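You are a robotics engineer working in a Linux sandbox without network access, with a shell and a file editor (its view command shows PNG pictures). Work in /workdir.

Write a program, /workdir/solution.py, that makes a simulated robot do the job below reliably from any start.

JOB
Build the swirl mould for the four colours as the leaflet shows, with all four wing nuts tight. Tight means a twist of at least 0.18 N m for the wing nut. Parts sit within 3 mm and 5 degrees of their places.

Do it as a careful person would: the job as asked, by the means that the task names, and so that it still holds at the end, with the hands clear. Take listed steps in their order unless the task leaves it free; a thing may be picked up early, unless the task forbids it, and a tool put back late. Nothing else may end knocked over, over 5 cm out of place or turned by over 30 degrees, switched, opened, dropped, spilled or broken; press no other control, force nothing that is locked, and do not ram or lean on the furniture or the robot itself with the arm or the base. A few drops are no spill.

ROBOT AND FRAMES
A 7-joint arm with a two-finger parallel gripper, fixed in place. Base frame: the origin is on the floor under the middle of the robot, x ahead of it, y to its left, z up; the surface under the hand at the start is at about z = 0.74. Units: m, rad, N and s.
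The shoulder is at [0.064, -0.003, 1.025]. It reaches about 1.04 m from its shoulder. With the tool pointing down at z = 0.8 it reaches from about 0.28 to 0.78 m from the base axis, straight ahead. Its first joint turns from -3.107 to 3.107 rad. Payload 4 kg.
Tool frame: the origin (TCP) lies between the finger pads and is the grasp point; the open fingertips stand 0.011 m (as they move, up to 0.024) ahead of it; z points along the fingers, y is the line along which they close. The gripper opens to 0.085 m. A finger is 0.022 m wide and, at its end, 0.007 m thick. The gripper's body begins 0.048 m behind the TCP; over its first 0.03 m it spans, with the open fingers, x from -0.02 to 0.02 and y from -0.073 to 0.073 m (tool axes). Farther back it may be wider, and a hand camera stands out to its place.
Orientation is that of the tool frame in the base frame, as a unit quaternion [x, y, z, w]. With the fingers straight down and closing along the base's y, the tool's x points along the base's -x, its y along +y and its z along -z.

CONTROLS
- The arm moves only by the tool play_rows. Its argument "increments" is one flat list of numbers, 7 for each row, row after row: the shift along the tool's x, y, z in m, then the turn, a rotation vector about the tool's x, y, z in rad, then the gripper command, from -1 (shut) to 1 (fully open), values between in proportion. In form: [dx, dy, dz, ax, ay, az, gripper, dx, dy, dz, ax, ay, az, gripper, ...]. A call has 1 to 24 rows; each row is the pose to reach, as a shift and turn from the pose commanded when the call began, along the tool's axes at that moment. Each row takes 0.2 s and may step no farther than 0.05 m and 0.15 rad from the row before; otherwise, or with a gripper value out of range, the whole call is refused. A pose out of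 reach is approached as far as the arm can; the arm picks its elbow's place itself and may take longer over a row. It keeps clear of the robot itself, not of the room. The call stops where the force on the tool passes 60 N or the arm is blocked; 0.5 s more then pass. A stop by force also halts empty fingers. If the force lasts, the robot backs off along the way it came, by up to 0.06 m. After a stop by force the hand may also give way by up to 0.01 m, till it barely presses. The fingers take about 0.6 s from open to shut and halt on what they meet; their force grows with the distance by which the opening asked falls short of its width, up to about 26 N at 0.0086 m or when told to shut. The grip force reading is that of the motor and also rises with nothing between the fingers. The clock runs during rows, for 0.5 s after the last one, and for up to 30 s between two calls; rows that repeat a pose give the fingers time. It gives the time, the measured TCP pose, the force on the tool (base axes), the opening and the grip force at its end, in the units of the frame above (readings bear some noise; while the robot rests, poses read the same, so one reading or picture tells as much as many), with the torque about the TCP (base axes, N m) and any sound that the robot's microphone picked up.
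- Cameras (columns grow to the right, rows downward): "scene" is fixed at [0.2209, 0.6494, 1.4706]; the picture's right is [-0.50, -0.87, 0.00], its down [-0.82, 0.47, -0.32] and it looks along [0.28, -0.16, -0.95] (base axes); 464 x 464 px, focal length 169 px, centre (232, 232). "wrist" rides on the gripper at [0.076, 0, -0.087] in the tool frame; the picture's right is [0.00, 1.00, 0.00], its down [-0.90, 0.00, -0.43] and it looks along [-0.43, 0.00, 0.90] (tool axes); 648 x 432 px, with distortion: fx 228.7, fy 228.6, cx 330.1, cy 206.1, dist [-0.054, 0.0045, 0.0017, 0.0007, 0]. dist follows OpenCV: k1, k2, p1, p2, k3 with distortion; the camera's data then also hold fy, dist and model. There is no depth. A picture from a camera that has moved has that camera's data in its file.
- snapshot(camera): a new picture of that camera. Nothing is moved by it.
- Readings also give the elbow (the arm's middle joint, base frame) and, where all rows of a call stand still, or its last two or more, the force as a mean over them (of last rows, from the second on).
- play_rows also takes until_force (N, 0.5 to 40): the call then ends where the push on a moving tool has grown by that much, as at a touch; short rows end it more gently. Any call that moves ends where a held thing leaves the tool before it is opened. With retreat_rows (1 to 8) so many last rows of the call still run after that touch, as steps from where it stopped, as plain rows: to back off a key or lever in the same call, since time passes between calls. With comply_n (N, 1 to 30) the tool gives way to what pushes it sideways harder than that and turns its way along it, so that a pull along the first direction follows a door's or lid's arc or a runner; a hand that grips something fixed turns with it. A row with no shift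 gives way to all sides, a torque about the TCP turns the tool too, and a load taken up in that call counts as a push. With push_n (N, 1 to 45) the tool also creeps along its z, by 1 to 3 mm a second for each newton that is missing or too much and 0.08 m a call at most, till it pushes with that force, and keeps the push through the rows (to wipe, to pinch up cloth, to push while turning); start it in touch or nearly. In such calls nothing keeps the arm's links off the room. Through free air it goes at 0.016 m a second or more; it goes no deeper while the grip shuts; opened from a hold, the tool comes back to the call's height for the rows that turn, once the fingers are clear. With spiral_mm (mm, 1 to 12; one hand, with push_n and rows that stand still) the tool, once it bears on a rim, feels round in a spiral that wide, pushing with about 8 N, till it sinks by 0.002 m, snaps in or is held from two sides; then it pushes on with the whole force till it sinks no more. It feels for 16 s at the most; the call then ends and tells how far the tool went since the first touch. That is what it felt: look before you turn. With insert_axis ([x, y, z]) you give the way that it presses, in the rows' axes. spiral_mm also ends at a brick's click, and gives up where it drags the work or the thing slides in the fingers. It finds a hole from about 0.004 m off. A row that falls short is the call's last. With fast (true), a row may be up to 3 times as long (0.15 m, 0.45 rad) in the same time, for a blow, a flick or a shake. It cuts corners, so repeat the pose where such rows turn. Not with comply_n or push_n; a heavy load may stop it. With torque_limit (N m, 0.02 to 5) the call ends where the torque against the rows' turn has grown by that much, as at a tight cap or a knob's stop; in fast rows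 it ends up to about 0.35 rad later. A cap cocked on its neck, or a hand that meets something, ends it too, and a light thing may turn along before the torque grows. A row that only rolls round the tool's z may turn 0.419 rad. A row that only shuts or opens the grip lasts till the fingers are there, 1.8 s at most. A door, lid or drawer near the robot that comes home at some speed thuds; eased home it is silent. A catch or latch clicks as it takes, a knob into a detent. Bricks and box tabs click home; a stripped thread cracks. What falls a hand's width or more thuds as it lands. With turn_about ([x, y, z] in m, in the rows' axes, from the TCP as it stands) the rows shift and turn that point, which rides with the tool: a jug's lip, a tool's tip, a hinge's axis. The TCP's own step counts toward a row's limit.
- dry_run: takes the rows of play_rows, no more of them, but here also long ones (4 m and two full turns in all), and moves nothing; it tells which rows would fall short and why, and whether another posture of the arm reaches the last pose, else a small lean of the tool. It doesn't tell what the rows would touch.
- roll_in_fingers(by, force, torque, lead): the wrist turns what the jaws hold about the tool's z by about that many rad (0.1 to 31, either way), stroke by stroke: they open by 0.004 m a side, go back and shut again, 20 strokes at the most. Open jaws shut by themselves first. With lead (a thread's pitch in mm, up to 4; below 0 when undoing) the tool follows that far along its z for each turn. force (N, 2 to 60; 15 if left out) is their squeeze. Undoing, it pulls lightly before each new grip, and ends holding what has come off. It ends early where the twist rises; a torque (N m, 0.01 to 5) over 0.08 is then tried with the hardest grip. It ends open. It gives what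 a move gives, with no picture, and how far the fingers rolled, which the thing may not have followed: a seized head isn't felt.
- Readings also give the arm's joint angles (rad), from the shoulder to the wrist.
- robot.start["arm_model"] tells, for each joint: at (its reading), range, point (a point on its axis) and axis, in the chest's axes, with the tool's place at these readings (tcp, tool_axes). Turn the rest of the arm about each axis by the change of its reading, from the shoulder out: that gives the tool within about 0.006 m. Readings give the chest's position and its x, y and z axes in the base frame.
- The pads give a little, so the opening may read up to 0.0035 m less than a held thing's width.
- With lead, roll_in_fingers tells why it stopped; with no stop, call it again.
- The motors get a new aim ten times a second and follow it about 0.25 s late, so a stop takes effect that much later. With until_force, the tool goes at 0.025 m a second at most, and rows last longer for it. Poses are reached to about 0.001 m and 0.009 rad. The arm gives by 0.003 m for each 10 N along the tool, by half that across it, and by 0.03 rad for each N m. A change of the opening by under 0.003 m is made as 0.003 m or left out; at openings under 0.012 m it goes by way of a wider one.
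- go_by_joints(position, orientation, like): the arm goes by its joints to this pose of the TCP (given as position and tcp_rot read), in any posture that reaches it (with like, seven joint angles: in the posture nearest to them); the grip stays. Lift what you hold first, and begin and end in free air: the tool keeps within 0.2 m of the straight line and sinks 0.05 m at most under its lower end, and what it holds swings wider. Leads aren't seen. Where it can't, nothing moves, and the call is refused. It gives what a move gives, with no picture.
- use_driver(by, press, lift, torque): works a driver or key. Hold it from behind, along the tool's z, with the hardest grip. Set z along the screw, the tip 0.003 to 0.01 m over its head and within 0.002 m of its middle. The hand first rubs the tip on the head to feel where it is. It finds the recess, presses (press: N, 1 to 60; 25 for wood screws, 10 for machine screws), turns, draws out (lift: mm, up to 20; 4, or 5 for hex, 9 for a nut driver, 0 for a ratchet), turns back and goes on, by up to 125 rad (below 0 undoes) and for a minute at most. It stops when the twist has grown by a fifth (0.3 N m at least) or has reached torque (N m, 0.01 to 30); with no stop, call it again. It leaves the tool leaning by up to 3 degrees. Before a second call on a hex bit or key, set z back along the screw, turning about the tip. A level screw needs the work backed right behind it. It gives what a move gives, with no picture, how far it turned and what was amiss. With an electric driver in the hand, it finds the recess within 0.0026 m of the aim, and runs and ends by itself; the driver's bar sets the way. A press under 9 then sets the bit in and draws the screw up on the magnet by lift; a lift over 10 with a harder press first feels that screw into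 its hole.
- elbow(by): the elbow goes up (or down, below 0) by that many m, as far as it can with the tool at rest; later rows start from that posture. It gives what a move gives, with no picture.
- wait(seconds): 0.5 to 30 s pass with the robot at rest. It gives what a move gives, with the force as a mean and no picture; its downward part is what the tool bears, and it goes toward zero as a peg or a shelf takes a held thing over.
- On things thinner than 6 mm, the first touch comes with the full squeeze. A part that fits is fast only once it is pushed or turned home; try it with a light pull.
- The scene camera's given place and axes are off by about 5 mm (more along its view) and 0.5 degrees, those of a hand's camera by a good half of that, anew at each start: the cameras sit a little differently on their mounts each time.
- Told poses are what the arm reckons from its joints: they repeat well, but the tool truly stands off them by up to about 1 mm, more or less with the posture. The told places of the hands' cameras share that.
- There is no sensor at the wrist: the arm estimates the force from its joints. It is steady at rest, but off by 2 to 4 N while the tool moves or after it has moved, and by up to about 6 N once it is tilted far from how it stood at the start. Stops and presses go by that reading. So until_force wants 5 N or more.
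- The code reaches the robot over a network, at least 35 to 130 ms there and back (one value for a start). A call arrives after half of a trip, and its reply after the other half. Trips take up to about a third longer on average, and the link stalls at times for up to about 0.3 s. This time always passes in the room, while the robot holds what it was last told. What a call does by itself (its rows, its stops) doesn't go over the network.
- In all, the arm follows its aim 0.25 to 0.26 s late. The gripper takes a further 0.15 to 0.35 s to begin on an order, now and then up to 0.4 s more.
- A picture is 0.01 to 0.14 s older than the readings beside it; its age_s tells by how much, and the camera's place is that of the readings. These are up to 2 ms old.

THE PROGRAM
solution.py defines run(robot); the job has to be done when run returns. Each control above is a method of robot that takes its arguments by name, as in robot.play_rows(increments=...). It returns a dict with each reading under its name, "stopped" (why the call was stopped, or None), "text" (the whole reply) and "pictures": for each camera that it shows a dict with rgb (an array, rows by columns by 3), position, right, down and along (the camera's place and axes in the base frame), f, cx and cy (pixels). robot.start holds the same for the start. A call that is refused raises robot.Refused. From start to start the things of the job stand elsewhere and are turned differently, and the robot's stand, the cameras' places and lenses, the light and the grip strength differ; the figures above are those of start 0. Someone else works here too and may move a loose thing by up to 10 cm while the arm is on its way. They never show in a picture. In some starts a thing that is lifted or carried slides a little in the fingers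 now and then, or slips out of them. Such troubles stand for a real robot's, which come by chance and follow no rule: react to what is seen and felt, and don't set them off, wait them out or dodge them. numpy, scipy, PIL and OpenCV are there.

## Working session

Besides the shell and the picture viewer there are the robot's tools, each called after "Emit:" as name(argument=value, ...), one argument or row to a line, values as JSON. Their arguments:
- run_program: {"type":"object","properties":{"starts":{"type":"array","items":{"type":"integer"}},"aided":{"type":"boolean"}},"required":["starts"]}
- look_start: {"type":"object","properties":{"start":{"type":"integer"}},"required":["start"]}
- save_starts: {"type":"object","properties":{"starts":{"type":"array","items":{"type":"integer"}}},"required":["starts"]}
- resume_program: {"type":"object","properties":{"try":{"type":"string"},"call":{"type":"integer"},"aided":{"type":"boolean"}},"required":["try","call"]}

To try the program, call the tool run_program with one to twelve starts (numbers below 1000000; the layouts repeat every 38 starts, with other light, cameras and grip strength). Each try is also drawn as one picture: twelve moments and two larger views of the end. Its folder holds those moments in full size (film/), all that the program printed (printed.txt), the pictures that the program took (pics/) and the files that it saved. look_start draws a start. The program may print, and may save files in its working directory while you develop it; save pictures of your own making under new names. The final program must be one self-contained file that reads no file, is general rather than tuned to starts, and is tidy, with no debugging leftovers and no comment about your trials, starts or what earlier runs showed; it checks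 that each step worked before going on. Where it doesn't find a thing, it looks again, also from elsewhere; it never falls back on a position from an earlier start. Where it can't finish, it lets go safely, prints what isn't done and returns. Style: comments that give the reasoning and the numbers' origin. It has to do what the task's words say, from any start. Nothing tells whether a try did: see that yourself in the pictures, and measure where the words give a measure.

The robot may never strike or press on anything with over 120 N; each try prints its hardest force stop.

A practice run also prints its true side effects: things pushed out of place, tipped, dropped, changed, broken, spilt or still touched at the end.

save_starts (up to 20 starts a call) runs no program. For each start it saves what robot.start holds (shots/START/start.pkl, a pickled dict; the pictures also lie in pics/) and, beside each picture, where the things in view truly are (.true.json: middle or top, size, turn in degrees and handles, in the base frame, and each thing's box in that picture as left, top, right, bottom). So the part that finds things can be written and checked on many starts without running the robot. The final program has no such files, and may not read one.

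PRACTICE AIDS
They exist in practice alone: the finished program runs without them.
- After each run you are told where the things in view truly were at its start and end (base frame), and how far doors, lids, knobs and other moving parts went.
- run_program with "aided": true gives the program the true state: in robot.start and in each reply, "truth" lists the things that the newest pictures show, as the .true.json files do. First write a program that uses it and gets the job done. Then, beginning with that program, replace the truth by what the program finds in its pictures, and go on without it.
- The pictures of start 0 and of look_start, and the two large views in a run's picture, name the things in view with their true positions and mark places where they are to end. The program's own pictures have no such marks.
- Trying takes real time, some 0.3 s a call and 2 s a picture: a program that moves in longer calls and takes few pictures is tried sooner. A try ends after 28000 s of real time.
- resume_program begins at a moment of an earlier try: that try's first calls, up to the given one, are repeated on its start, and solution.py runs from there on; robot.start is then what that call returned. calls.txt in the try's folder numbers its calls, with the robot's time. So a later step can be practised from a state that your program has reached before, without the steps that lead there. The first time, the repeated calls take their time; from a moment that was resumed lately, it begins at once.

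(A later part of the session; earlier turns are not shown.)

```bash
cd /workdir; cat src/30_shapes.py src/40_vision.py
```

```text
# ---------------------------------------------------------------------------
# Shapes. Sizes are written in mm, as measured on the parts in close pictures.
# A set of boxes is an array k x 5 x 3: three axes, the centre and the half sizes.
# ---------------------------------------------------------------------------

TABLE = 0.74
NO_BOXES = np.zeros((0, 5, 3))


def box(x, y, z):
    """One box from its spans along the three axes, in mm."""
    low, high = np.sort([x, y, z]).T * MM
    return np.vstack([np.eye(3), (low + high) / 2, (high - low) / 2])[None]


def placed(boxes, T):
    out = boxes.copy()
    out[:, :4] = boxes[:, :4] @ T[:3, :3].T
    out[:, 3] += T[:3, 3]
    return out


def corners(boxes):
    signs = np.array(list(itertools.product((-1, 1), repeat=3)))
    return (boxes[:, None, 3] + (signs * boxes[:, None, 4]) @ boxes[:, :3]).reshape(-1, 3)


def clearance(A, B, most=0.03):
    """Least gap between two sets of boxes by separating axes, counted up to most. Below 0 they overlap."""
    offset = B[None, :, 3] - A[:, None, 3]
    radii = np.linalg.norm(A[:, 4], axis=1)
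    outside = np.abs(np.einsum("abk,bik->abi", offset, B[:, :3])) - B[None, :, 4]
    i, j = np.nonzero(outside.max(2) - radii[:, None] < most)
    if not len(i):
        return most
    a, b = A[i], B[j]
    across = np.cross(a[:, :3, None], b[:, None, :3]).reshape(-1, 9, 3)
    across = np.where(np.linalg.norm(across, axis=2, keepdims=True) > 1e-3, unit(across), a[:, :1])
    axes = np.concatenate([a[:, :3], b[:, :3], across], axis=1)
    spans = sum((np.abs(axes @ c[:, :3].transpose(0, 2, 1)) * c[:, None, 4]).sum(2) for c in (a, b))
    return min(most, (np.abs((axes * offset[i, j, None]).sum(2)) - spans).max(1).min())


def hidden(points, eye, boxes):
    """Which points have a box between them and the eye."""
    if not len(points) or not len(boxes):
        return np.zeros(len(points), bool)
    start = np.einsum("kij,kj->ki", boxes[:, :3], eye - boxes[:, 3])[..., None].astype(np.float32)
    way = (boxes[:, :3] @ (points - eye).T).astype(np.float32) + 1e-9
    half = (boxes[:, 4, :, None] - 0.2 * MM).astype(np.float32)
    one, other = (-half - start) / way, (half - start) / way
    enter, leave = np.minimum(one, other).max(1), np.maximum(one, other).min(1)
    return ((enter < leave) & (enter < 1) & (leave > 0)).any(0)


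class Shape:
    """A rigid thing: boxes that enclose it, and samples of its edges and faces to find it by.

    Its origin lies under its middle as it stands in the mould, with x along its length.
    """

    def __init__(self, name, tint, step):
        self.name, self.tint, self.step = name, tint, step
        self.boxes = NO_BOXES
        self.cores = NO_BOXES  # boxes that hide its own edges: those of a rod lie inside it
        self.edges = np.zeros((0, 4, 3))  # point, tangent, and the normals of the two faces that meet there
        self.radii = np.zeros(0)  # not 0 for a rod's outline, which lies that far to the side of the point
        self.faces = np.zeros((0, 2, 3))  # point and normal

    def add_edges(self, points, tangent, one, other, radius=0.0):
        rows = np.stack(np.broadcast_arrays(np.asarray(points) * MM, tangent, one, other), axis=1)
        self.edges = np.vstack([self.edges, rows])
        self.radii = np.append(self.radii, np.full(len(rows), radius * MM))

    def add_line(self, start, end, one, other, radius=0.0):
        count = max(1, round(np.linalg.norm(end - start) / self.step))
        self.add_edges(start + np.outer((np.arange(count) + 0.5) / count, end - start), unit(end - start),
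                       one, other, radius)

    def block(self, x, y, z, seen=True):
        """A box. Where it is to be seen, its faces are sampled for their colour."""
        new = box(x, y, z)
        self.boxes, self.cores = np.vstack([self.boxes, new]), np.vstack([self.cores, new])
        if seen:
            centre, half = new[0, 3:]
            counts = np.ceil(half / MM / self.step).astype(int)
            ticks = [h * ((2 * np.arange(n) + 1) / n - 1) for h, n in zip(half, counts)]
            for axis, side in itertools.product(range(3), (-1, 1)):
                grid = itertools.product(*ticks[:axis], [side * half[axis]], *ticks[axis + 1:])
                self.faces = np.vstack([self.faces, [(centre + p, side * np.eye(3)[axis]) for p in grid]])
        return self

    def prism(self, outline, span, on_edge=False):
        """Edges of an outline, given anticlockwise in (x, y) and drawn along z; on_edge: in (x, z), along y."""
        frame = np.array([[1, 0, 0], [0, 0, 1], [0, -1, 0]]) if on_edge else np.eye(3)
        flat = np.array(outline, float) @ frame[:2]
        sides = unit(np.roll(flat, -1, 0) - flat)
        normals = np.cross(sides, frame[2])
        low, high = np.outer(span, frame[2])
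        for i, (start, end) in enumerate(zip(flat, np.roll(flat, -1, 0))):
            self.add_line(start + low, end + low, normals[i], -frame[2])
            self.add_line(start + high, end + high, normals[i], frame[2])
            if sides[i - 1] @ normals[i] > 0.8:  # a sharp outer corner
                self.add_line(start + low, start + high, normals[i - 1], normals[i])
        return self

    def ring(self, x, y, z, diameter, facing, hole=True):
        """The rim of a hole or of a rod's end, in a face that looks up (1) or down (-1)."""
        angles = np.linspace(0, 2 * np.pi, max(10, round(6 * diameter / self.step)), endpoint=False)
        out = np.c_[np.cos(angles), np.sin(angles), 0 * angles]
        self.add_edges((x, y, z) + out * diameter / 2, np.cross(UP, out), facing * UP, facing * UP if hole else out)
        return self

    def bore(self, x, y, z, diameter):
        return self.ring(x, y, z[0], diameter, -1).ring(x, y, z[1], diameter, 1)

    def rod(self, x, y, z, diameter, seen=True):
        radius = diameter / 2
        for side in (-1, 1):
            self.add_line(np.array([x, y, z[0]], float), np.array([x, y, z[1]], float), UP, UP, side * radius)
        if seen:
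            self.faces = np.vstack([self.faces, [(np.array([x, y, h]) * MM, 0 * UP) for h in spaced(*z, self.step)]])
        self.block((x - radius, x + radius), (y - radius, y + radius), z, seen=False)
        self.cores[-1, 4, :2] *= 0.7
        return self

    def slab(self, length, width, z, notches=()):
        """A centred block with notches (middle, width, depth) in its +y side."""
        x, y = length / 2, width / 2
        outline = [(-x, -y), (x, -y), (x, y)]
        for middle, wide, deep in sorted(notches, reverse=True):
            outline += [(middle + wide / 2, y), (middle + wide / 2, y - deep),
                        (middle - wide / 2, y - deep), (middle - wide / 2, y)]
        return self.block((-x, x), (-y, y), z).prism(outline + [(-x, y)], z)

    def holder(self, x, y, width, length, top):
        """A block that stands on a board."""
        x0, x1, y0, y1 = x - width / 2, x + width / 2, y - length / 2, y + length / 2
        self.block((x0, x1), (y0, y1), (BOARD_TOP, top), seen=False)
        return self.prism([(x0, y0), (x1, y0), (x1, y1), (x0, y1)], (BOARD_TOP, top))


def mirrored(outline):
    return [(-x, z) for x, z in reversed(outline)]


BOARD_TOP, PLATE, WALL_HEIGHT, STUD_TOP = 8, 20, 70, 112
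STUD_X, ROW_Y, END_X, PITCH = 126, 52, 110, 21
STUDS = list(itertools.product((-STUD_X, STUD_X), (-ROW_Y, ROW_Y)))

BASE = Shape("base", "grey", 8).slab(290, 132, (0, PLATE)).ring(0, ROW_Y, PLATE, 11, 1).ring(0, -ROW_Y, PLATE, 11, 1)
for stud in STUDS:
    BASE.rod(*stud, (PLATE, 87), 5, seen=False).rod(*stud, (87, STUD_TOP), 6, seen=False)
    BASE.ring(*stud, STUD_TOP, 4.5, 1, hole=False)

WALL = Shape("wall", "white", 6).slab(282, 20, (0, WALL_HEIGHT), [(-END_X, 14.6, 5), (END_X, 14.6, 5)])
WALL.bore(-STUD_X, 0, (0, WALL_HEIGHT), 8).bore(STUD_X, 0, (0, WALL_HEIGHT), 8).bore(0, 0, (0, WALL_HEIGHT), 12)

PIN = Shape("pin", "brass", 3).rod(0, 0, (0, 100), 10)
for z, facing in ((0, -1), (100, 1)):  # both ends are chamfered by 1 mm
    PIN.ring(0, 0, z, 8, facing).ring(0, 0, z - facing, 10, facing, hole=False)

END = Shape("end", "pink", 4).slab(92, 12, (0, WALL_HEIGHT), [(x, 5.5, 5) for x in (-PITCH, 0, PITCH)])

TAB_X = 58
DIVIDER = Shape("divider", "teal", 5).block((-108, 108), (-1.5, 1.5), (0, 70)).block((39, 77), (-1.5, 1.5), (70, 96))
DIVIDER.prism([(-108, 0), (108, 0), (108, 70), (77, 70), (77, 92), (73, 96), (43, 96), (39, 92), (39, 70), (-108, 70)],
              (-1.5, 1.5), on_edge=True)

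COMB = Shape("comb", "black", 4).slab(126, 22, (17, 28)).bore(-ROW_Y, 0, (17, 28), 11.6).bore(ROW_Y, 0, (17, 28), 11.6)
for tooth in np.array([-1.5, -0.5, 0.5, 1.5]) * PITCH:
    COMB.block((tooth - 8.25, tooth + 8.25), (-11, 11), (0, 17))
    COMB.prism([(tooth + x, z) for x, z in [(-8.25, 17), (-8.25, 4), (-5, 0), (5, 0), (8.25, 4), (8.25, 17)]],
               (-11, 11), on_edge=True)

BAR = Shape("bar", "steel", 4).slab(126, 30, (0, 8)).bore(-ROW_Y, 0, (0, 8), 8).bore(ROW_Y, 0, (0, 8), 8)

WING = [(7, 3.5), (11, 5), (17.3, 13), (17.3, 17.5), (14.5, 20.8), (9.5, 19), (6.3, 11)]
NUT = Shape("nut", "steel", 2).rod(0, 0, (0, 10.3), 14.6).bore(0, 0, (0, 10.3), 6)
NUT.ring(0, 0, 0, 14.6, -1, hole=False).ring(0, 0, 10.3, 14.6, 1, hole=False)
for side, wing in ((1, WING), (-1, mirrored(WING))):
    NUT.block((8 * side, 17.3 * side), (-1.5, 1.5), (10, 20)).prism(wing, (-1.5, 1.5), on_edge=True)

# The parts come on two boards, whose holders stand in the fingers' way.
WALL_BOARD, DIVIDER_BOARD = (Shape(name, "slate", 10).slab(250, 300, (0, BOARD_TOP)) for name in ("wall board", "divider board"))
for y in (-115, -55):
    WALL_BOARD.rod(95, y, (BOARD_TOP, 34), 19, seen=False).ring(95, y, 34, 11, 1)
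for y in (-75, 75):
    WALL_BOARD.holder(35, y, 19, 60, 18)
for x, y in itertools.product((27, 65, 103), (-70, 70)):
    DIVIDER_BOARD.holder(x, y, 14, 20, 26)
for x in (-95, -30):
    DIVIDER_BOARD.block((x - 10, x + 10), (30, 110), (BOARD_TOP, 16), seen=False)
    for y in (-110, -50):
        DIVIDER_BOARD.block((x - 2, x + 2), (y - 2, y + 2), (BOARD_TOP, 18), seen=False)

# The leaflet's sheet, drawn flat with its lower edge on the x axis. Only its foot stands out against the table.
LEAFLET = Shape("leaflet", "paper", 10).block((-210, 210), (0, 100), (-4, 0)).block((-210, 210), (100, 320), (-4, 0), seen=False)
for start, end, out in (((-210, 0), (210, 0), (0, -1)), ((210, 0), (210, 100), (1, 0)), ((-210, 0), (-210, 100), (-1, 0))):
    LEAFLET.add_line(np.r_[start, 0.0], np.r_[end, 0.0], np.r_[out, 0.0], UP)


TABLE_TOP = Shape("table", "wood", 40).slab(800, 1330, (-30, 0))


def fingertip(opening):
    """How far the tips stand ahead of the TCP: 11 mm when open, then more as the 57.5 mm links swing in."""
    return 0.011 + np.sqrt(0.0575**2 - (opening / 2 - 0.0057) ** 2) - 0.0441


def fingers(opening):
    """Boxes of both fingers in the tool frame: pad's end, pad's back, knuckle, inner links and the slanted outer link."""
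    inner, tip = opening / 2 / MM, fingertip(opening) / MM
    knuckle = np.array([0, inner + 26, tip - 51])
    crank = np.array([0, 57 + 5 * opening / WIDEST, -64 - 23 * opening / WIDEST])
    link = knuckle - crank
    finger = np.vstack([box((-11, 11), (inner, inner + 7.5), (tip - 10, tip)),
                        box((-11, 11), (inner, inner + 14), (tip - 37, tip - 10)),
                        box((-20, 20), (inner, inner + 32), (tip - 57, tip - 37)),
                        box((-20, 20), (0, inner + 26), (-70, -48)), box((-20, 20), (0, 66), (-98, crank[2])),
                        placed(box((-14, 14), (-7, 7), (0, np.linalg.norm(link))),
                               pose(crank * MM, (np.arctan2(-link[1], link[2]), 0, 0)))])
    return np.vstack([finger, placed(finger, turn_z(np.pi))])


def pads(opening):
    """The two pads as the hand camera sees them: 22 x 37.5 x 6.5, with rounded corners at the tip."""
    inner, tip = opening / 2 / MM, fingertip(opening) / MM
    shape = Shape("pads", "black", 2)
    for span in ((inner, inner + 6.5), (-inner - 6.5, -inner)):
        shape.prism([(-11, tip - 37.5), (11, tip - 37.5), (11, tip - 2), (9, tip), (-9, tip), (-11, tip - 2)], span, True)
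        shape.block((-10, 10), span, (tip - 37.5, tip - 1), seen=False)
    return shape


# Behind the fingers: the gripper's body with its plug, the wrist with its own camera housing, the hand camera.
BODY = np.vstack([box((-38, 38), (-43, 43), (-150, -68)), box((-56, -28), (-30, 30), (-125, -80)),
                  box((-46, 46), (-46, 46), (-360, -150)), box((38, 85), (-65, 65), (-185, -140))])
CAMERA = box((30, 105), (-35, 35), (-122, -78))


@functools.cache
def hand(opening):
    return np.vstack([fingers(opening), BODY, CAMERA])


@functools.cache
def hand_corners(opening):
    return corners(hand(opening))


# ---------------------------------------------------------------------------
# Seeing: pictures from the hand camera, and the fit of a shape's edges to them.
# ---------------------------------------------------------------------------


def sample(image, pixels, how=cv2.INTER_LINEAR):
    """Values of an image at a two-dimensional array of (column, row) pairs."""
    return cv2.remap(image, pixels.astype(np.float32), None, how, borderMode=cv2.BORDER_REPLICATE)


class Picture:
    def __init__(self, data, tool, opening, mount):
        self.rgb = np.asarray(data["rgb"], np.float32)
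        self.focal = np.array([data["f"], data.get("fy", data["f"])])
        self.centre = np.array([data["cx"], data["cy"]]) - 0.5  # told from the first pixel's corner
        self.distortion = data.get("dist", np.zeros(5))
        self.tool, self.opening = tool, opening
        self.hand = placed(np.vstack([fingers(opening), BODY]), self.tool)
        self.set_mount(mount)

    def set_mount(self, mount):
        self.place = self.tool @ mount
        self.eye = self.place[:3, 3]

    def project(self, points):
        """Pixels of points in the base frame. Points behind or far beside the camera land off the picture."""
        local = (points - self.eye) @ self.place[:3, :3]
        x, y = np.moveaxis(np.clip(local[..., :2] / np.maximum(local[..., 2:], 1e-3), -2.2, 2.2), -1, 0)
        k1, k2, p1, p2 = self.distortion[:4]
        square = x * x + y * y
        radial = 1 + square * (k1 + k2 * square)
        bent = np.stack([x * radial + 2 * p1 * x * y + p2 * (square + 2 * x * x),
                         y * radial + 2 * p2 * x * y + p1 * (square + 2 * y * y)], axis=-1)
        return bent * self.focal + self.centre

    def inside(self, pixels, margin=3):
        rows, columns = self.rgb.shape[:2]
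        return np.all((pixels > margin) & (pixels < (columns - 1 - margin, rows - 1 - margin)), axis=-1)


def camera_place(data):
    axes = np.c_[data["right"], data["down"], data["along"]]
    return pose(data["position"], Rotation.from_matrix(axes).as_rotvec())


def seen_edges(shape, T, picture, others):
    """Points and tangents, in the shape's frame, of the edges that the picture should show."""
    points, tangents, one, other = shape.edges.transpose(1, 0, 2)
    sight = unit(carry(inv(T), picture.eye) - points)
    sideways = np.cross(tangents, sight)
    points = points + shape.radii[:, None] * unit(sideways)
    # A face seen at under 3 degrees, or an edge seen end on, gives no line of its own.
    keep = (np.maximum((one * sight).sum(1), (other * sight).sum(1)) > 0.05) | (shape.radii != 0)
    keep &= (np.linalg.norm(sideways, axis=1) > 0.2) & picture.inside(picture.project(carry(T, points)))
    boxes = np.vstack([placed(shape.cores, T), others, NO_BOXES if shape.name == "pads" else picture.hand])
    lifted = points + 1.5 * MM * sight
    keep[keep] = ~hidden(carry(T, lifted[keep]), picture.eye, boxes)
    return points[keep], tangents[keep]


PROFILE_STEP = 0.25  # px


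class Trace:
    """One picture's contrast across a shape's edges, and how each edge moves as the shape does."""

    def __init__(self, picture, points, tangents, frame, reach):
        self.pixels = picture.project(points)
        along = unit(picture.project(points + 0.1 * MM * tangents) - self.pixels)
        self.across = along[:, ::-1] * (1, -1)
        moves = picture.project(points + 0.1 * MM * np.eye(3)[:, None]) - self.pixels
        self.pull = (moves * self.across).sum(2).T / (0.1 * MM)
        self.points = points
        self.rates = self.rates_in(frame)
        self.offsets = np.arange(-reach, reach + 1e-6, PROFILE_STEP)
        taps = np.arange(-reach - 0.5, reach + 0.5 + 1e-6, PROFILE_STEP)
        line = self.pixels[:, None] + taps[:, None] * self.across[:, None]
        profile = sum(sample(picture.rgb, line + k * along[:, None], cv2.INTER_CUBIC) for k in (-1, 0, 1)) / 3
        change = np.linalg.norm(profile[:, 4:] - profile[:, :-4], axis=2)
        # Contrast is taken against the brightness, so that dark parts count too.
        self.contrast = change / (profile[:, 2:-2].mean(2) + 40)
        self.change = change

    def rates_in(self, frame):
        """Pixels that each edge moves for a shift along, or a turn about, the axes of a frame."""
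        axes = frame[:3, :3]
        return np.hstack([self.pull @ axes, np.cross(self.points - frame[:3, 3], self.pull) @ axes])

    def peaks(self):
        """Offset of the edge nearest to each sample, in px, and its contrast."""
        rows = np.arange(len(self.change))
        last = len(self.offsets) - 2
        at = np.argmax(self.change * np.exp(-0.5 * (self.offsets / self.offsets[-1]) ** 2), axis=1).clip(1, last)
        for _ in range(3):
            at = (at + np.argmax(self.change[rows[:, None], at[:, None] + (-1, 0, 1)], axis=1) - 1).clip(1, last)
        before, top, after = self.change[rows[:, None], at[:, None] + (-1, 0, 1)].T
        fine = np.clip(0.5 * (before - after) / np.minimum(before - 2 * top + after, -1e-6), -1, 1)
        return self.offsets[at] + PROFILE_STEP * fine, self.contrast[rows, at] * (top >= np.maximum(before, after))


Fit = namedtuple("Fit", "pose support count")
FAINT = 0.09  # contrast of an edge that is just told from the grain


def settle(lines, change, spread):
    """One step of least squares. Faint edges and those far from the model count little."""
    rates = np.vstack([line.rates for line in lines]) * spread
    offsets, contrast = np.hstack([line.peaks() for line in lines])
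    weighted = rates.T * contrast**2 / (contrast**2 + FAINT**2) / (1 + (offsets / (0.3 * lines[0].offsets[-1])) ** 2)
    return change + spread * np.linalg.solve(weighted @ rates + np.eye(len(spread)), weighted @ offsets - change / spread)


def best_change(lines, spread):
    """The change, within the spread, that brings most contrast under the edges: a narrowing random search."""
    rates = np.vstack([line.rates for line in lines])
    contrast = np.vstack([line.contrast for line in lines])
    some = slice(None, None, len(rates) // 500 + 1)
    rates, merit = rates[some], (contrast / (contrast + 2 * FAINT))[some]
    merit[:, [0, -1]] = 0
    rows, middle = np.arange(len(rates)), merit.shape[1] // 2
    random = np.random.default_rng(0)
    best = np.zeros((1, len(spread)))
    for scale in (1.0, 0.4, 0.15):
        trials = np.vstack([best, random.normal(best[random.integers(len(best), size=1200)], scale)])
        at = np.rint((trials * spread) @ rates.T / PROFILE_STEP + middle).astype(int).clip(0, 2 * middle)
        best = trials[np.argsort(0.002 * (trials**2).sum(1) - merit[rows, at].mean(1))[:12]]
    return best[0] * spread


def fit(shape, T, pictures, others, spread, frame=None, search=6):
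    """Lays the shape's edges on the pictures, starting from the pose T.

    spread holds how far T may be off: three shifts and three turns in the given frame, or else
    about the shape's middle. A search over that range, up to `search` px, picks the right lines; least squares
    then settles on them. support is the share of the expected edges that were found in place.
    """
    spread = np.asarray(spread, float)
    if frame is None:
        frame = pose(carry(T, corners(shape.boxes).mean(0)))
    seen = [(picture, *seen_edges(shape, T, picture, others)) for picture in pictures]
    seen = [entry for entry in seen if len(entry[1]) >= 6]
    if not seen:
        return Fit(T, 0.0, 0)

    def posed(change):
        return frame @ pose(change[:3], change[3:]) @ inv(frame) @ T

    def traces(change, reach):
        now = posed(change)
        return [Trace(picture, carry(now, points), tangents @ now[:3, :3].T, frame, reach)
                for picture, points, tangents in seen]

    change = best_change(traces(np.zeros(6), search), spread) if search else np.zeros(6)
    for reach in (2.5, 1.75, 1.5):
        change = settle(traces(change, reach), change, spread)
    lines = traces(change, 1.5)
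    offsets, contrast = np.hstack([line.peaks() for line in lines])
    return Fit(posed(settle(lines, change, spread)), np.mean((np.abs(offsets) < 0.8) & (contrast > FAINT)), len(offsets))


def calibrate(pictures, mount, base=None, others=NO_BOXES):
    """The camera's true place on the hand, from pictures taken with open jaws.

    The finger pads fix where it sits. The base, which lies flat and stays put from one picture to
    the next, fixes how it is turned. The unknowns are six for the mount and six for the base.
    """
    spread = np.array([4 * MM] * 3 + [0.4 * DEG] * 3 + [5 * MM, 5 * MM, 1 * MM, 0.03 * DEG, 0.03 * DEG, 1 * DEG])
    change = np.zeros(12)
    shape = pads(pictures[0].opening)
    for reach in (12, 2.5, 2.5, 1.75, 1.5, 1.5):
        blocks = []
        for picture in pictures:
            picture.set_mount(mount @ pose(change[:3], change[3:6]))
            targets = [(shape, picture.tool, NO_BOXES, 0)]
            if base is not None:
                targets.append((BASE, base @ pose(change[6:9], change[9:]), others, 1))
            for target, T, boxes, loose in targets:
                points, tangents = seen_edges(target, T, picture, boxes)
                if len(points) > 20:
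                    line = Trace(picture, carry(T, points), tangents @ T[:3, :3].T, T, reach)
                    line.rates = np.hstack([-line.rates_in(picture.place), loose * line.rates])
                    blocks.append(line)
        change = settle(blocks, change, spread) if reach < 3 else best_change(blocks, spread / 2)
    return mount @ pose(change[:3], change[3:6])
```

```bash
cd /workdir; cat src/45_find.py src/65_stock.py
```

```text
# ---------------------------------------------------------------------------
# Finding: colour tells roughly where a thing is, then its edges tell exactly.
# ---------------------------------------------------------------------------

# Colours count against the table's wood, which takes out the light and the camera's cast.
# Each is log(R/G) and log(G/B), how far the two may be off, and the range of log(G).
TINTS = {
    "wood": (0.0, 0.0, 0.16, -1.0, 0.4),
    "slate": (-0.33, -0.48, 0.09, -0.9, -0.08),
    "paper": (-0.17, -0.28, 0.11, -0.05, 1.0),
    "grey": (-0.22, -0.37, 0.09, -0.15, 0.3),
    "white": (-0.19, -0.32, 0.11, 0.15, 1.0),
    "steel": (-0.19, -0.32, 0.11, -0.35, 1.0),
    "black": (-0.19, -0.32, 0.13, -1.6, -0.45),
    "pink": (0.42, -0.55, 0.3, -1.6, 0.4),
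    "teal": (-1.4, -0.36, 0.75, -1.6, 0.5),
    "brass": (0.08, 0.75, 0.55, -1.2, 0.8),
    "purple": (-0.02, -0.72, 0.17, -1.2, 0.2),
}
COLOURED = ("pink", "teal", "brass")  # these show on shaded sides as well; the others on lit tops only
LAYER = 6 * MM


def colours(picture):
    light = np.log(cv2.GaussianBlur(picture.rgb, (0, 0), 0.6) + 4)
    return np.dstack([light[..., 0] - light[..., 1], light[..., 1] - light[..., 2], light[..., 1]])


def wood_colour(pictures):
    """The wood is by far the largest warm-coloured thing in view."""
    pixels = np.vstack([colours(picture)[::3, ::3].reshape(-1, 3) for picture in pictures])
    return np.median(pixels[np.all((pixels[:, :2] > (0.08, 0.15)) & (pixels[:, :2] < (0.6, 0.75)), axis=1)], axis=0)


def likeness(colour, tint):
    """How much each pixel looks like a tint, from 0 to 1. "bare" is wood or board, and "edge" is any contrast."""
    if tint == "something":
        return 1 - likeness(colour, "bare")
    if tint == "bare":
        return np.maximum(likeness(colour, "wood"), likeness(colour, "slate"))
    if tint == "edge":
        light = np.exp(colour[..., 2])
        slope = np.hypot(*np.gradient(light)) / (light + 0.25)
        return slope / (slope + 0.06)
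    red, yellow, width, darkest, brightest = TINTS[tint]
    off = np.hypot(colour[..., 0] - red, colour[..., 1] - yellow) / width
    lit = np.minimum(colour[..., 2] - darkest, brightest - colour[..., 2]) / 0.15 + 0.5
    return np.clip(lit, 0, 1) / (1 + off**6)


def probes(shape, T):
    """What a shape should show from above, as (tint, points): its colour, its upper edges, and the ground beside it."""
    points, normals = shape.faces.transpose(1, 0, 2)
    inner = carry(T, points[normals @ T[2, :3] > (-0.5 if shape.tint in COLOURED else 0.5)])
    points, _, one, other = (shape.edges[shape.radii == 0] @ T[:3, :3].T).transpose(1, 0, 2)
    points, out = points + T[:3, 3], (one + other) * (1, 1, 0)
    upper = points[np.maximum(one[:, 2], other[:, 2]) > 0.5]
    outer = (points + max(4, shape.step * 0.7) * MM * unit(out))[np.linalg.norm(out, axis=1) > 0.3]
    boxes = placed(shape.boxes, T)
    apart = (np.abs(np.einsum("nbk,bik->nbi", outer[:, None] - boxes[:, 3], boxes[:, :3])) - boxes[:, 4]).max(2).min(1)
    outer = outer[(apart > 2 * MM) & (outer[:, 2] > inner[:, 2].min() - 10 * MM)]
    ground = {"wood": "paper", "slate": "wood"}.get(shape.tint, "bare")
    random = np.random.default_rng(0)
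    return [(tint, random.permutation(points)[:70]) for tint, points in ((shape.tint, inner), ("edge", upper), (ground, outer))]


class Survey:
    """Pictures of one area from several sides, less what known things cover in them."""

    def __init__(self, pictures, wood, area, half, cell):
        self.pictures, self.area, self.half, self.cell = pictures, area, np.array(half), cell
        self.colours = [(colours(picture) - own).astype(np.float32)
                        for picture, own in zip(pictures, np.broadcast_to(wood, (len(pictures), 3)))]
        self.open = [np.pad(np.ones(np.subtract(picture.rgb.shape[:2], 4), np.float32), 2) for picture in pictures]
        self.images = {}
        for picture, mask in zip(pictures, self.open):
            self.blank(picture, mask, picture.hand[:-3])
        grid = np.stack(np.meshgrid(*(np.arange(-h, h, cell) for h in half), [0], indexing="ij"), -1)[:, :, 0]
        self.floor = carry(at_height(area, 0), grid)

    @staticmethod
    def blank(picture, mask, boxes):
        for ends in corners(boxes).reshape(-1, 8, 3):
            outline = cv2.convexHull(np.rint(picture.project((ends[:, None] + ends) / 2)).astype(np.int32).reshape(-1, 2))
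            cv2.fillConvexPoly(mask, outline, 0)
            cv2.polylines(mask, [outline], True, 0, 3)

    def cover(self, boxes):
        self.images = {}
        for picture, mask in zip(self.pictures, self.open):
            self.blank(picture, mask, boxes)

    def share(self, tint, points):
        """In what share of the pictures a 2-D array of points shows a tint. Unseen points count as undecided."""
        if tint not in self.images:
            self.images[tint] = [np.dstack([likeness(colour, tint) * mask, mask]) for colour, mask in zip(self.colours, self.open)]
        total = sum(sample(image, picture.project(points)) for picture, image in zip(self.pictures, self.images[tint]))
        return (total[..., 0] + 0.1) / (total[..., 1] + 0.3)

    def score(self, shape, T):
        return np.mean([self.share(tint, points[None]).mean() for tint, points in probes(shape, T)])

    def search(self, shape, lying, count):
        """The best places for a shape that lies so, over all shifts and turns on the table: (score, pose) pairs."""
        sets = probes(shape, lying)
        points = np.vstack([points for _, points in sets])
        weights = np.hstack([np.full(len(points), 1 / len(points) / len(sets), np.float32) for _, points in sets])
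        keys = [(tint, round(z / LAYER)) for tint, points in sets for z in points[:, 2]]
        layers = sorted(set(keys))
        layer = np.array([layers.index(key) for key in keys])
        centre = points[np.argmin(np.linalg.norm(sets[0][1] - sets[0][1].mean(0), axis=1))] * (1, 1, 0)
        size = np.linalg.norm((points - centre)[:, :2], axis=1).max()
        rim = int(size / self.cell) + 2
        volume = np.pad([self.share(tint, self.floor + points[layer == i, 2].mean() * UP) for i, (tint, _) in enumerate(layers)],
                        ((0, 0), (rim, rim), (rim, rim)))
        stride = max(1, round(shape.step * 0.6 * MM / self.cell))
        cells = np.argwhere(volume[np.unique(layer[:len(sets[0][1])])].max(0)[::stride, ::stride] > 0.4) * stride
        yaws = np.linspace(0, 2 * np.pi, max(24, int(6 * size / stride / self.cell)), endpoint=False)
        scores = np.zeros((len(cells), len(yaws)))
        for i, yaw in enumerate(yaws):
            steps = np.rint(carry(turn_z(yaw), points - centre)[:, :2] / self.cell).astype(int)
            offsets = (layer * volume.shape[1] + steps[:, 0]) * volume.shape[2] + steps[:, 1]
            scores[:, i] = volume.take((cells @ (volume.shape[2], 1))[:, None] + offsets) @ weights
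        found = []
        while len(found) < count and scores.max(initial=0) > 0.05:
            best, i = np.unravel_index(scores.argmax(), scores.shape)
            spot = at_height(self.area, 0) @ shift(*((cells[best] - rim) * self.cell - self.half))
            found.append((scores[best, i], spot @ turn_z(yaws[i]) @ pose(-centre) @ lying))
            scores[np.linalg.norm(cells - cells[best], axis=1) * self.cell < 0.02] = 0
        return found


def resting(shape, T, height=TABLE):
    """T raised or lowered till the shape's lowest corner is at this height."""
    return moved(T, (height - corners(placed(shape.boxes, T))[:, 2].min()) * UP)


def middle(shape, T):
    return carry(T, (corners(shape.boxes).min(0) + corners(shape.boxes).max(0)) / 2)


def about_middle(shape, T, turn):
    """T turned about the shape's middle by a rotation vector in the outer frame."""
    return pose(middle(shape, T), turn) @ pose(-middle(shape, T)) @ T


def farthest(shape, A, B):
    """How far a shape's corners lie apart at most between two poses."""
    points = corners(shape.boxes)
    return np.linalg.norm(carry(A, points) - carry(B, points), axis=1).max()


def settled(shape, T):
    """Most things lie flat on the table, on a board or on its rails, which are 8 mm apart in height."""
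    axis = T[:3, np.argmax(np.abs(T[2, :3]))]
    flat = about_middle(shape, T, np.cross(axis * np.sign(axis[2]), UP))
    level = (flat[2, 3] - resting(shape, flat)[2, 3]) / (BOARD_TOP * MM)
    flat = resting(shape, flat, TABLE + max(0, round(level)) * BOARD_TOP * MM)
    return flat if farthest(shape, T, flat) < 3.5 * MM else T


def spread(side, up, tilt, turn):
    """How far a pose may be off, from mm and degrees."""
    return np.array([side * MM, side * MM, up * MM, tilt * DEG, tilt * DEG, turn * DEG])


def lying(shape, *turns):
    """Poses of a shape, turned about its length by so many degrees, halfway between table and board."""
    return [resting(shape, turn_x(turn * DEG), TABLE + BOARD_TOP * MM / 2) for turn in turns]


# How many there are of each thing, how they may lie, and how far off their colour may put them.
# Large things come first, as they hide small ones.
Kind = namedtuple("Kind", "count poses spread")
KINDS = {
    LEAFLET: Kind(1, [shift(z=TABLE + 3 * MM) @ turn_x(55 * DEG)], spread(8, 1, 0.5, 2)),
    BASE: Kind(1, [shift(z=TABLE)], spread(4, 0.3, 0.05, 1.5)),
    WALL: Kind(2, lying(WALL, 0, 90, -90), spread(4, 4, 1, 1.5)),
    DIVIDER: Kind(3, lying(DIVIDER, 0, 90, -90), spread(4, 4, 1, 1.5)),
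    END: Kind(2, lying(END, 0, 90, -90), spread(4, 4, 1.5, 4)),
    PIN: Kind(2, lying(PIN, 0, 90), spread(3, 4, 2, 3)),
    COMB: Kind(1, lying(COMB, 0, 90, 180), spread(4, 4, 2, 3)),
    BAR: Kind(2, [shift(z=TABLE + 0.016)] + lying(BAR, 0), spread(4, 4, 1.5, 3)),
    NUT: Kind(4, lying(NUT, 0, 90, 125), spread(3, 4, 8, 10)),
}
BOARDS = Kind(2, [shift(z=TABLE)], spread(5, 0.3, 0.05, 2))
Sighting = namedtuple("Sighting", "merit pose")
CONVINCING = 0.98  # colour score plus edge support: real things come to 1.0 or more, chance matches to 0.95 or less


def sighting(survey, shape, T, others, play):
    """The better fit of a shape near T, this way round or the other."""
    fits = [fit(shape, about_middle(shape, T, turn * UP), survey.pictures, others, play) for turn in (0, np.pi)]
    return max((Sighting(one.support + survey.score(shape, one.pose), one.pose) for one in fits), key=lambda seen: seen.merit)


def find(survey, shape, kind, others, hints=()):
    """Poses of up to kind.count things of one shape, the clearest first. Hints are places where one was seen before."""
    guesses = [guess for T in kind.poses for guess in survey.search(shape, T, 3 * kind.count + 3)]
    guesses = [T for _, T in sorted(guesses, key=lambda guess: -guess[0])[:3 * kind.count + 1]] + list(hints)
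    found = []
    for merit, T in sorted((sighting(survey, shape, T, others, kind.spread) for T in guesses), key=lambda seen: -seen.merit):
        if merit > CONVINCING and all(clearance(placed(shape.boxes, T), placed(shape.boxes, old)) > -MM for old in found):
            found.append(T)
    return found[:kind.count]


# ---------------------------------------------------------------------------
# Taking stock: from a round of pictures to the things on the table.
# ---------------------------------------------------------------------------

SEEN = 0.5  # share of its edges that a thing shows when it is where the fit has it


def find_table(pictures, wood):
    """The pose of the table's top, with x pointing away from the robot."""
    survey = Survey(pictures, wood, shift(*SHOULDER[:2], TABLE), (1.4, 1.4), 0.012)
    guesses = survey.search(TABLE_TOP, shift(z=TABLE), 1)
    if not guesses:
        raise Trouble("the table is not in sight")
    T = fit(TABLE_TOP, guesses[0][1], pictures, NO_BOXES, spread(15, 0.5, 0.05, 1.5)).pose
    return T if (T[:3, 3] - SHOULDER) @ T[:3, 0] > 0 else T @ turn_z(np.pi)


def table_survey(world, pictures, wood):
    return Survey(pictures, wood, world.table, TABLE_HALF - 5 * MM, 3 * MM)


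def joined(things, T):
    """Several things as one shape with its origin at T."""
    whole = Shape("mould", "something", 6)
    for thing in things:
        local = inv(T) @ thing.pose
        edges, faces = thing.shape.edges @ local[:3, :3].T, thing.shape.faces @ local[:3, :3].T
        edges[:, 0] += local[:3, 3]
        faces[:, 0] += local[:3, 3]
        whole.edges, whole.faces = np.vstack([whole.edges, edges]), np.vstack([whole.faces, faces])
        whole.radii = np.append(whole.radii, thing.shape.radii)
        whole.boxes = whole.cores = np.vstack([whole.cores, placed(thing.shape.cores, local)])
    return whole


def find_mould(survey, world):
    """Finds the base, or the mould as far as it is built."""
    built = world.built()
    shape = joined(built, world.base.pose) if len(built) > 1 else BASE
    found = find(survey, shape, KINDS[BASE], world.boxes(*built), [thing.pose for thing in world.all_of(BASE)])
    if not found:
        raise Trouble("the mould is not in sight")
    if not built:
        world.things.append(Thing(BASE, found[0], np.eye(4)))
    world.move_mould(min(found[0], found[0] @ turn_z(np.pi), key=lambda T: gap(T, world.base.pose)[1]))


def find_board(survey, world, shape, parts, hints):
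    """The boards look alike, either way round. The parts in its holders, on the +x half, tell which is which."""
    def evidence(T):
        places = [carry(inv(T), thing.pose[:3, 3]) for thing in world.loose(*parts)]
        return (sum(0 < x < BOARD_HALF[0] and abs(y) < BOARD_HALF[1] for x, y, _ in places)
                + sum(farthest(shape, T, hint) < 0.03 for hint in hints))

    slabs = find(survey, shape, BOARDS, world.boxes(), hints)
    if slabs:
        world.things.append(Thing(shape, max((T @ turn_z(turn) for T in slabs for turn in (0, np.pi)), key=evidence)))
        survey.cover(world.things[-1].boxes)


def take_stock(world, pictures, wood, held):
    """Finds everything anew. Only what is built in or in the hand is remembered."""
    survey = table_survey(world, pictures, wood)
    before = {shape: [thing.pose for thing in world.loose(shape)] for shape in (*KINDS, WALL_BOARD, DIVIDER_BOARD)}
    world.things = world.built()
    for shape, kind in KINDS.items():
        missing = kind.count - len(world.built(shape)) - (held is not None and held.shape is shape)
        if shape is BASE:
            find_mould(survey, world)
            survey.cover(world.boxes())
        elif missing:
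            world.things += [Thing(shape, T) for T in find(survey, shape, kind._replace(count=missing), world.boxes(), before[shape])]
            survey.cover(world.boxes(*world.built()))
    for shape, parts in ((DIVIDER_BOARD, [DIVIDER]), (WALL_BOARD, [END, PIN])):
        find_board(survey, world, shape, parts, before[shape])
    # Now that it is known what hides what, each fit is worth doing again.
    for thing in world.loose(*SEATS):
        again = fit(thing.shape, thing.pose, pictures, world.boxes(thing), KINDS[thing.shape].spread, search=0)
        thing.pose = settled(thing.shape, again.pose)
    cloth = survey.floor[survey.share("purple", survey.floor + (TABLE + 5 * MM) * UP) > 0.7]
    world.cloth = cloth[::10] + TABLE * UP
    world.things += [held] if held else []


def find_again(world, thing, pictures, wood):
    """Finds one loose part in close pictures, whichever way it lies."""
    shape, others = thing.shape, world.boxes(thing)
    reach = np.ptp(corners(shape.boxes), axis=0).max() / 2 + 0.025
    survey = Survey(pictures, wood, pose(middle(shape, thing.pose)), (reach, reach), shape.step / 2 * MM)
    survey.cover(world.boxes(thing, *world.all_of(WALL_BOARD, DIVIDER_BOARD)))
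    found = find(survey, shape, KINDS[shape]._replace(count=1), others, [thing.pose])
    if not found or any(clearance(placed(shape.boxes, found[0]), other.boxes) < -2 * MM
                        for other in world.loose(shape) if other is not thing):
        raise Trouble(f"the {shape.name} is not where it was")
    thing.pose = settled(shape, fit(shape, found[0], pictures, others, KINDS[shape].spread, search=3).pose)
```

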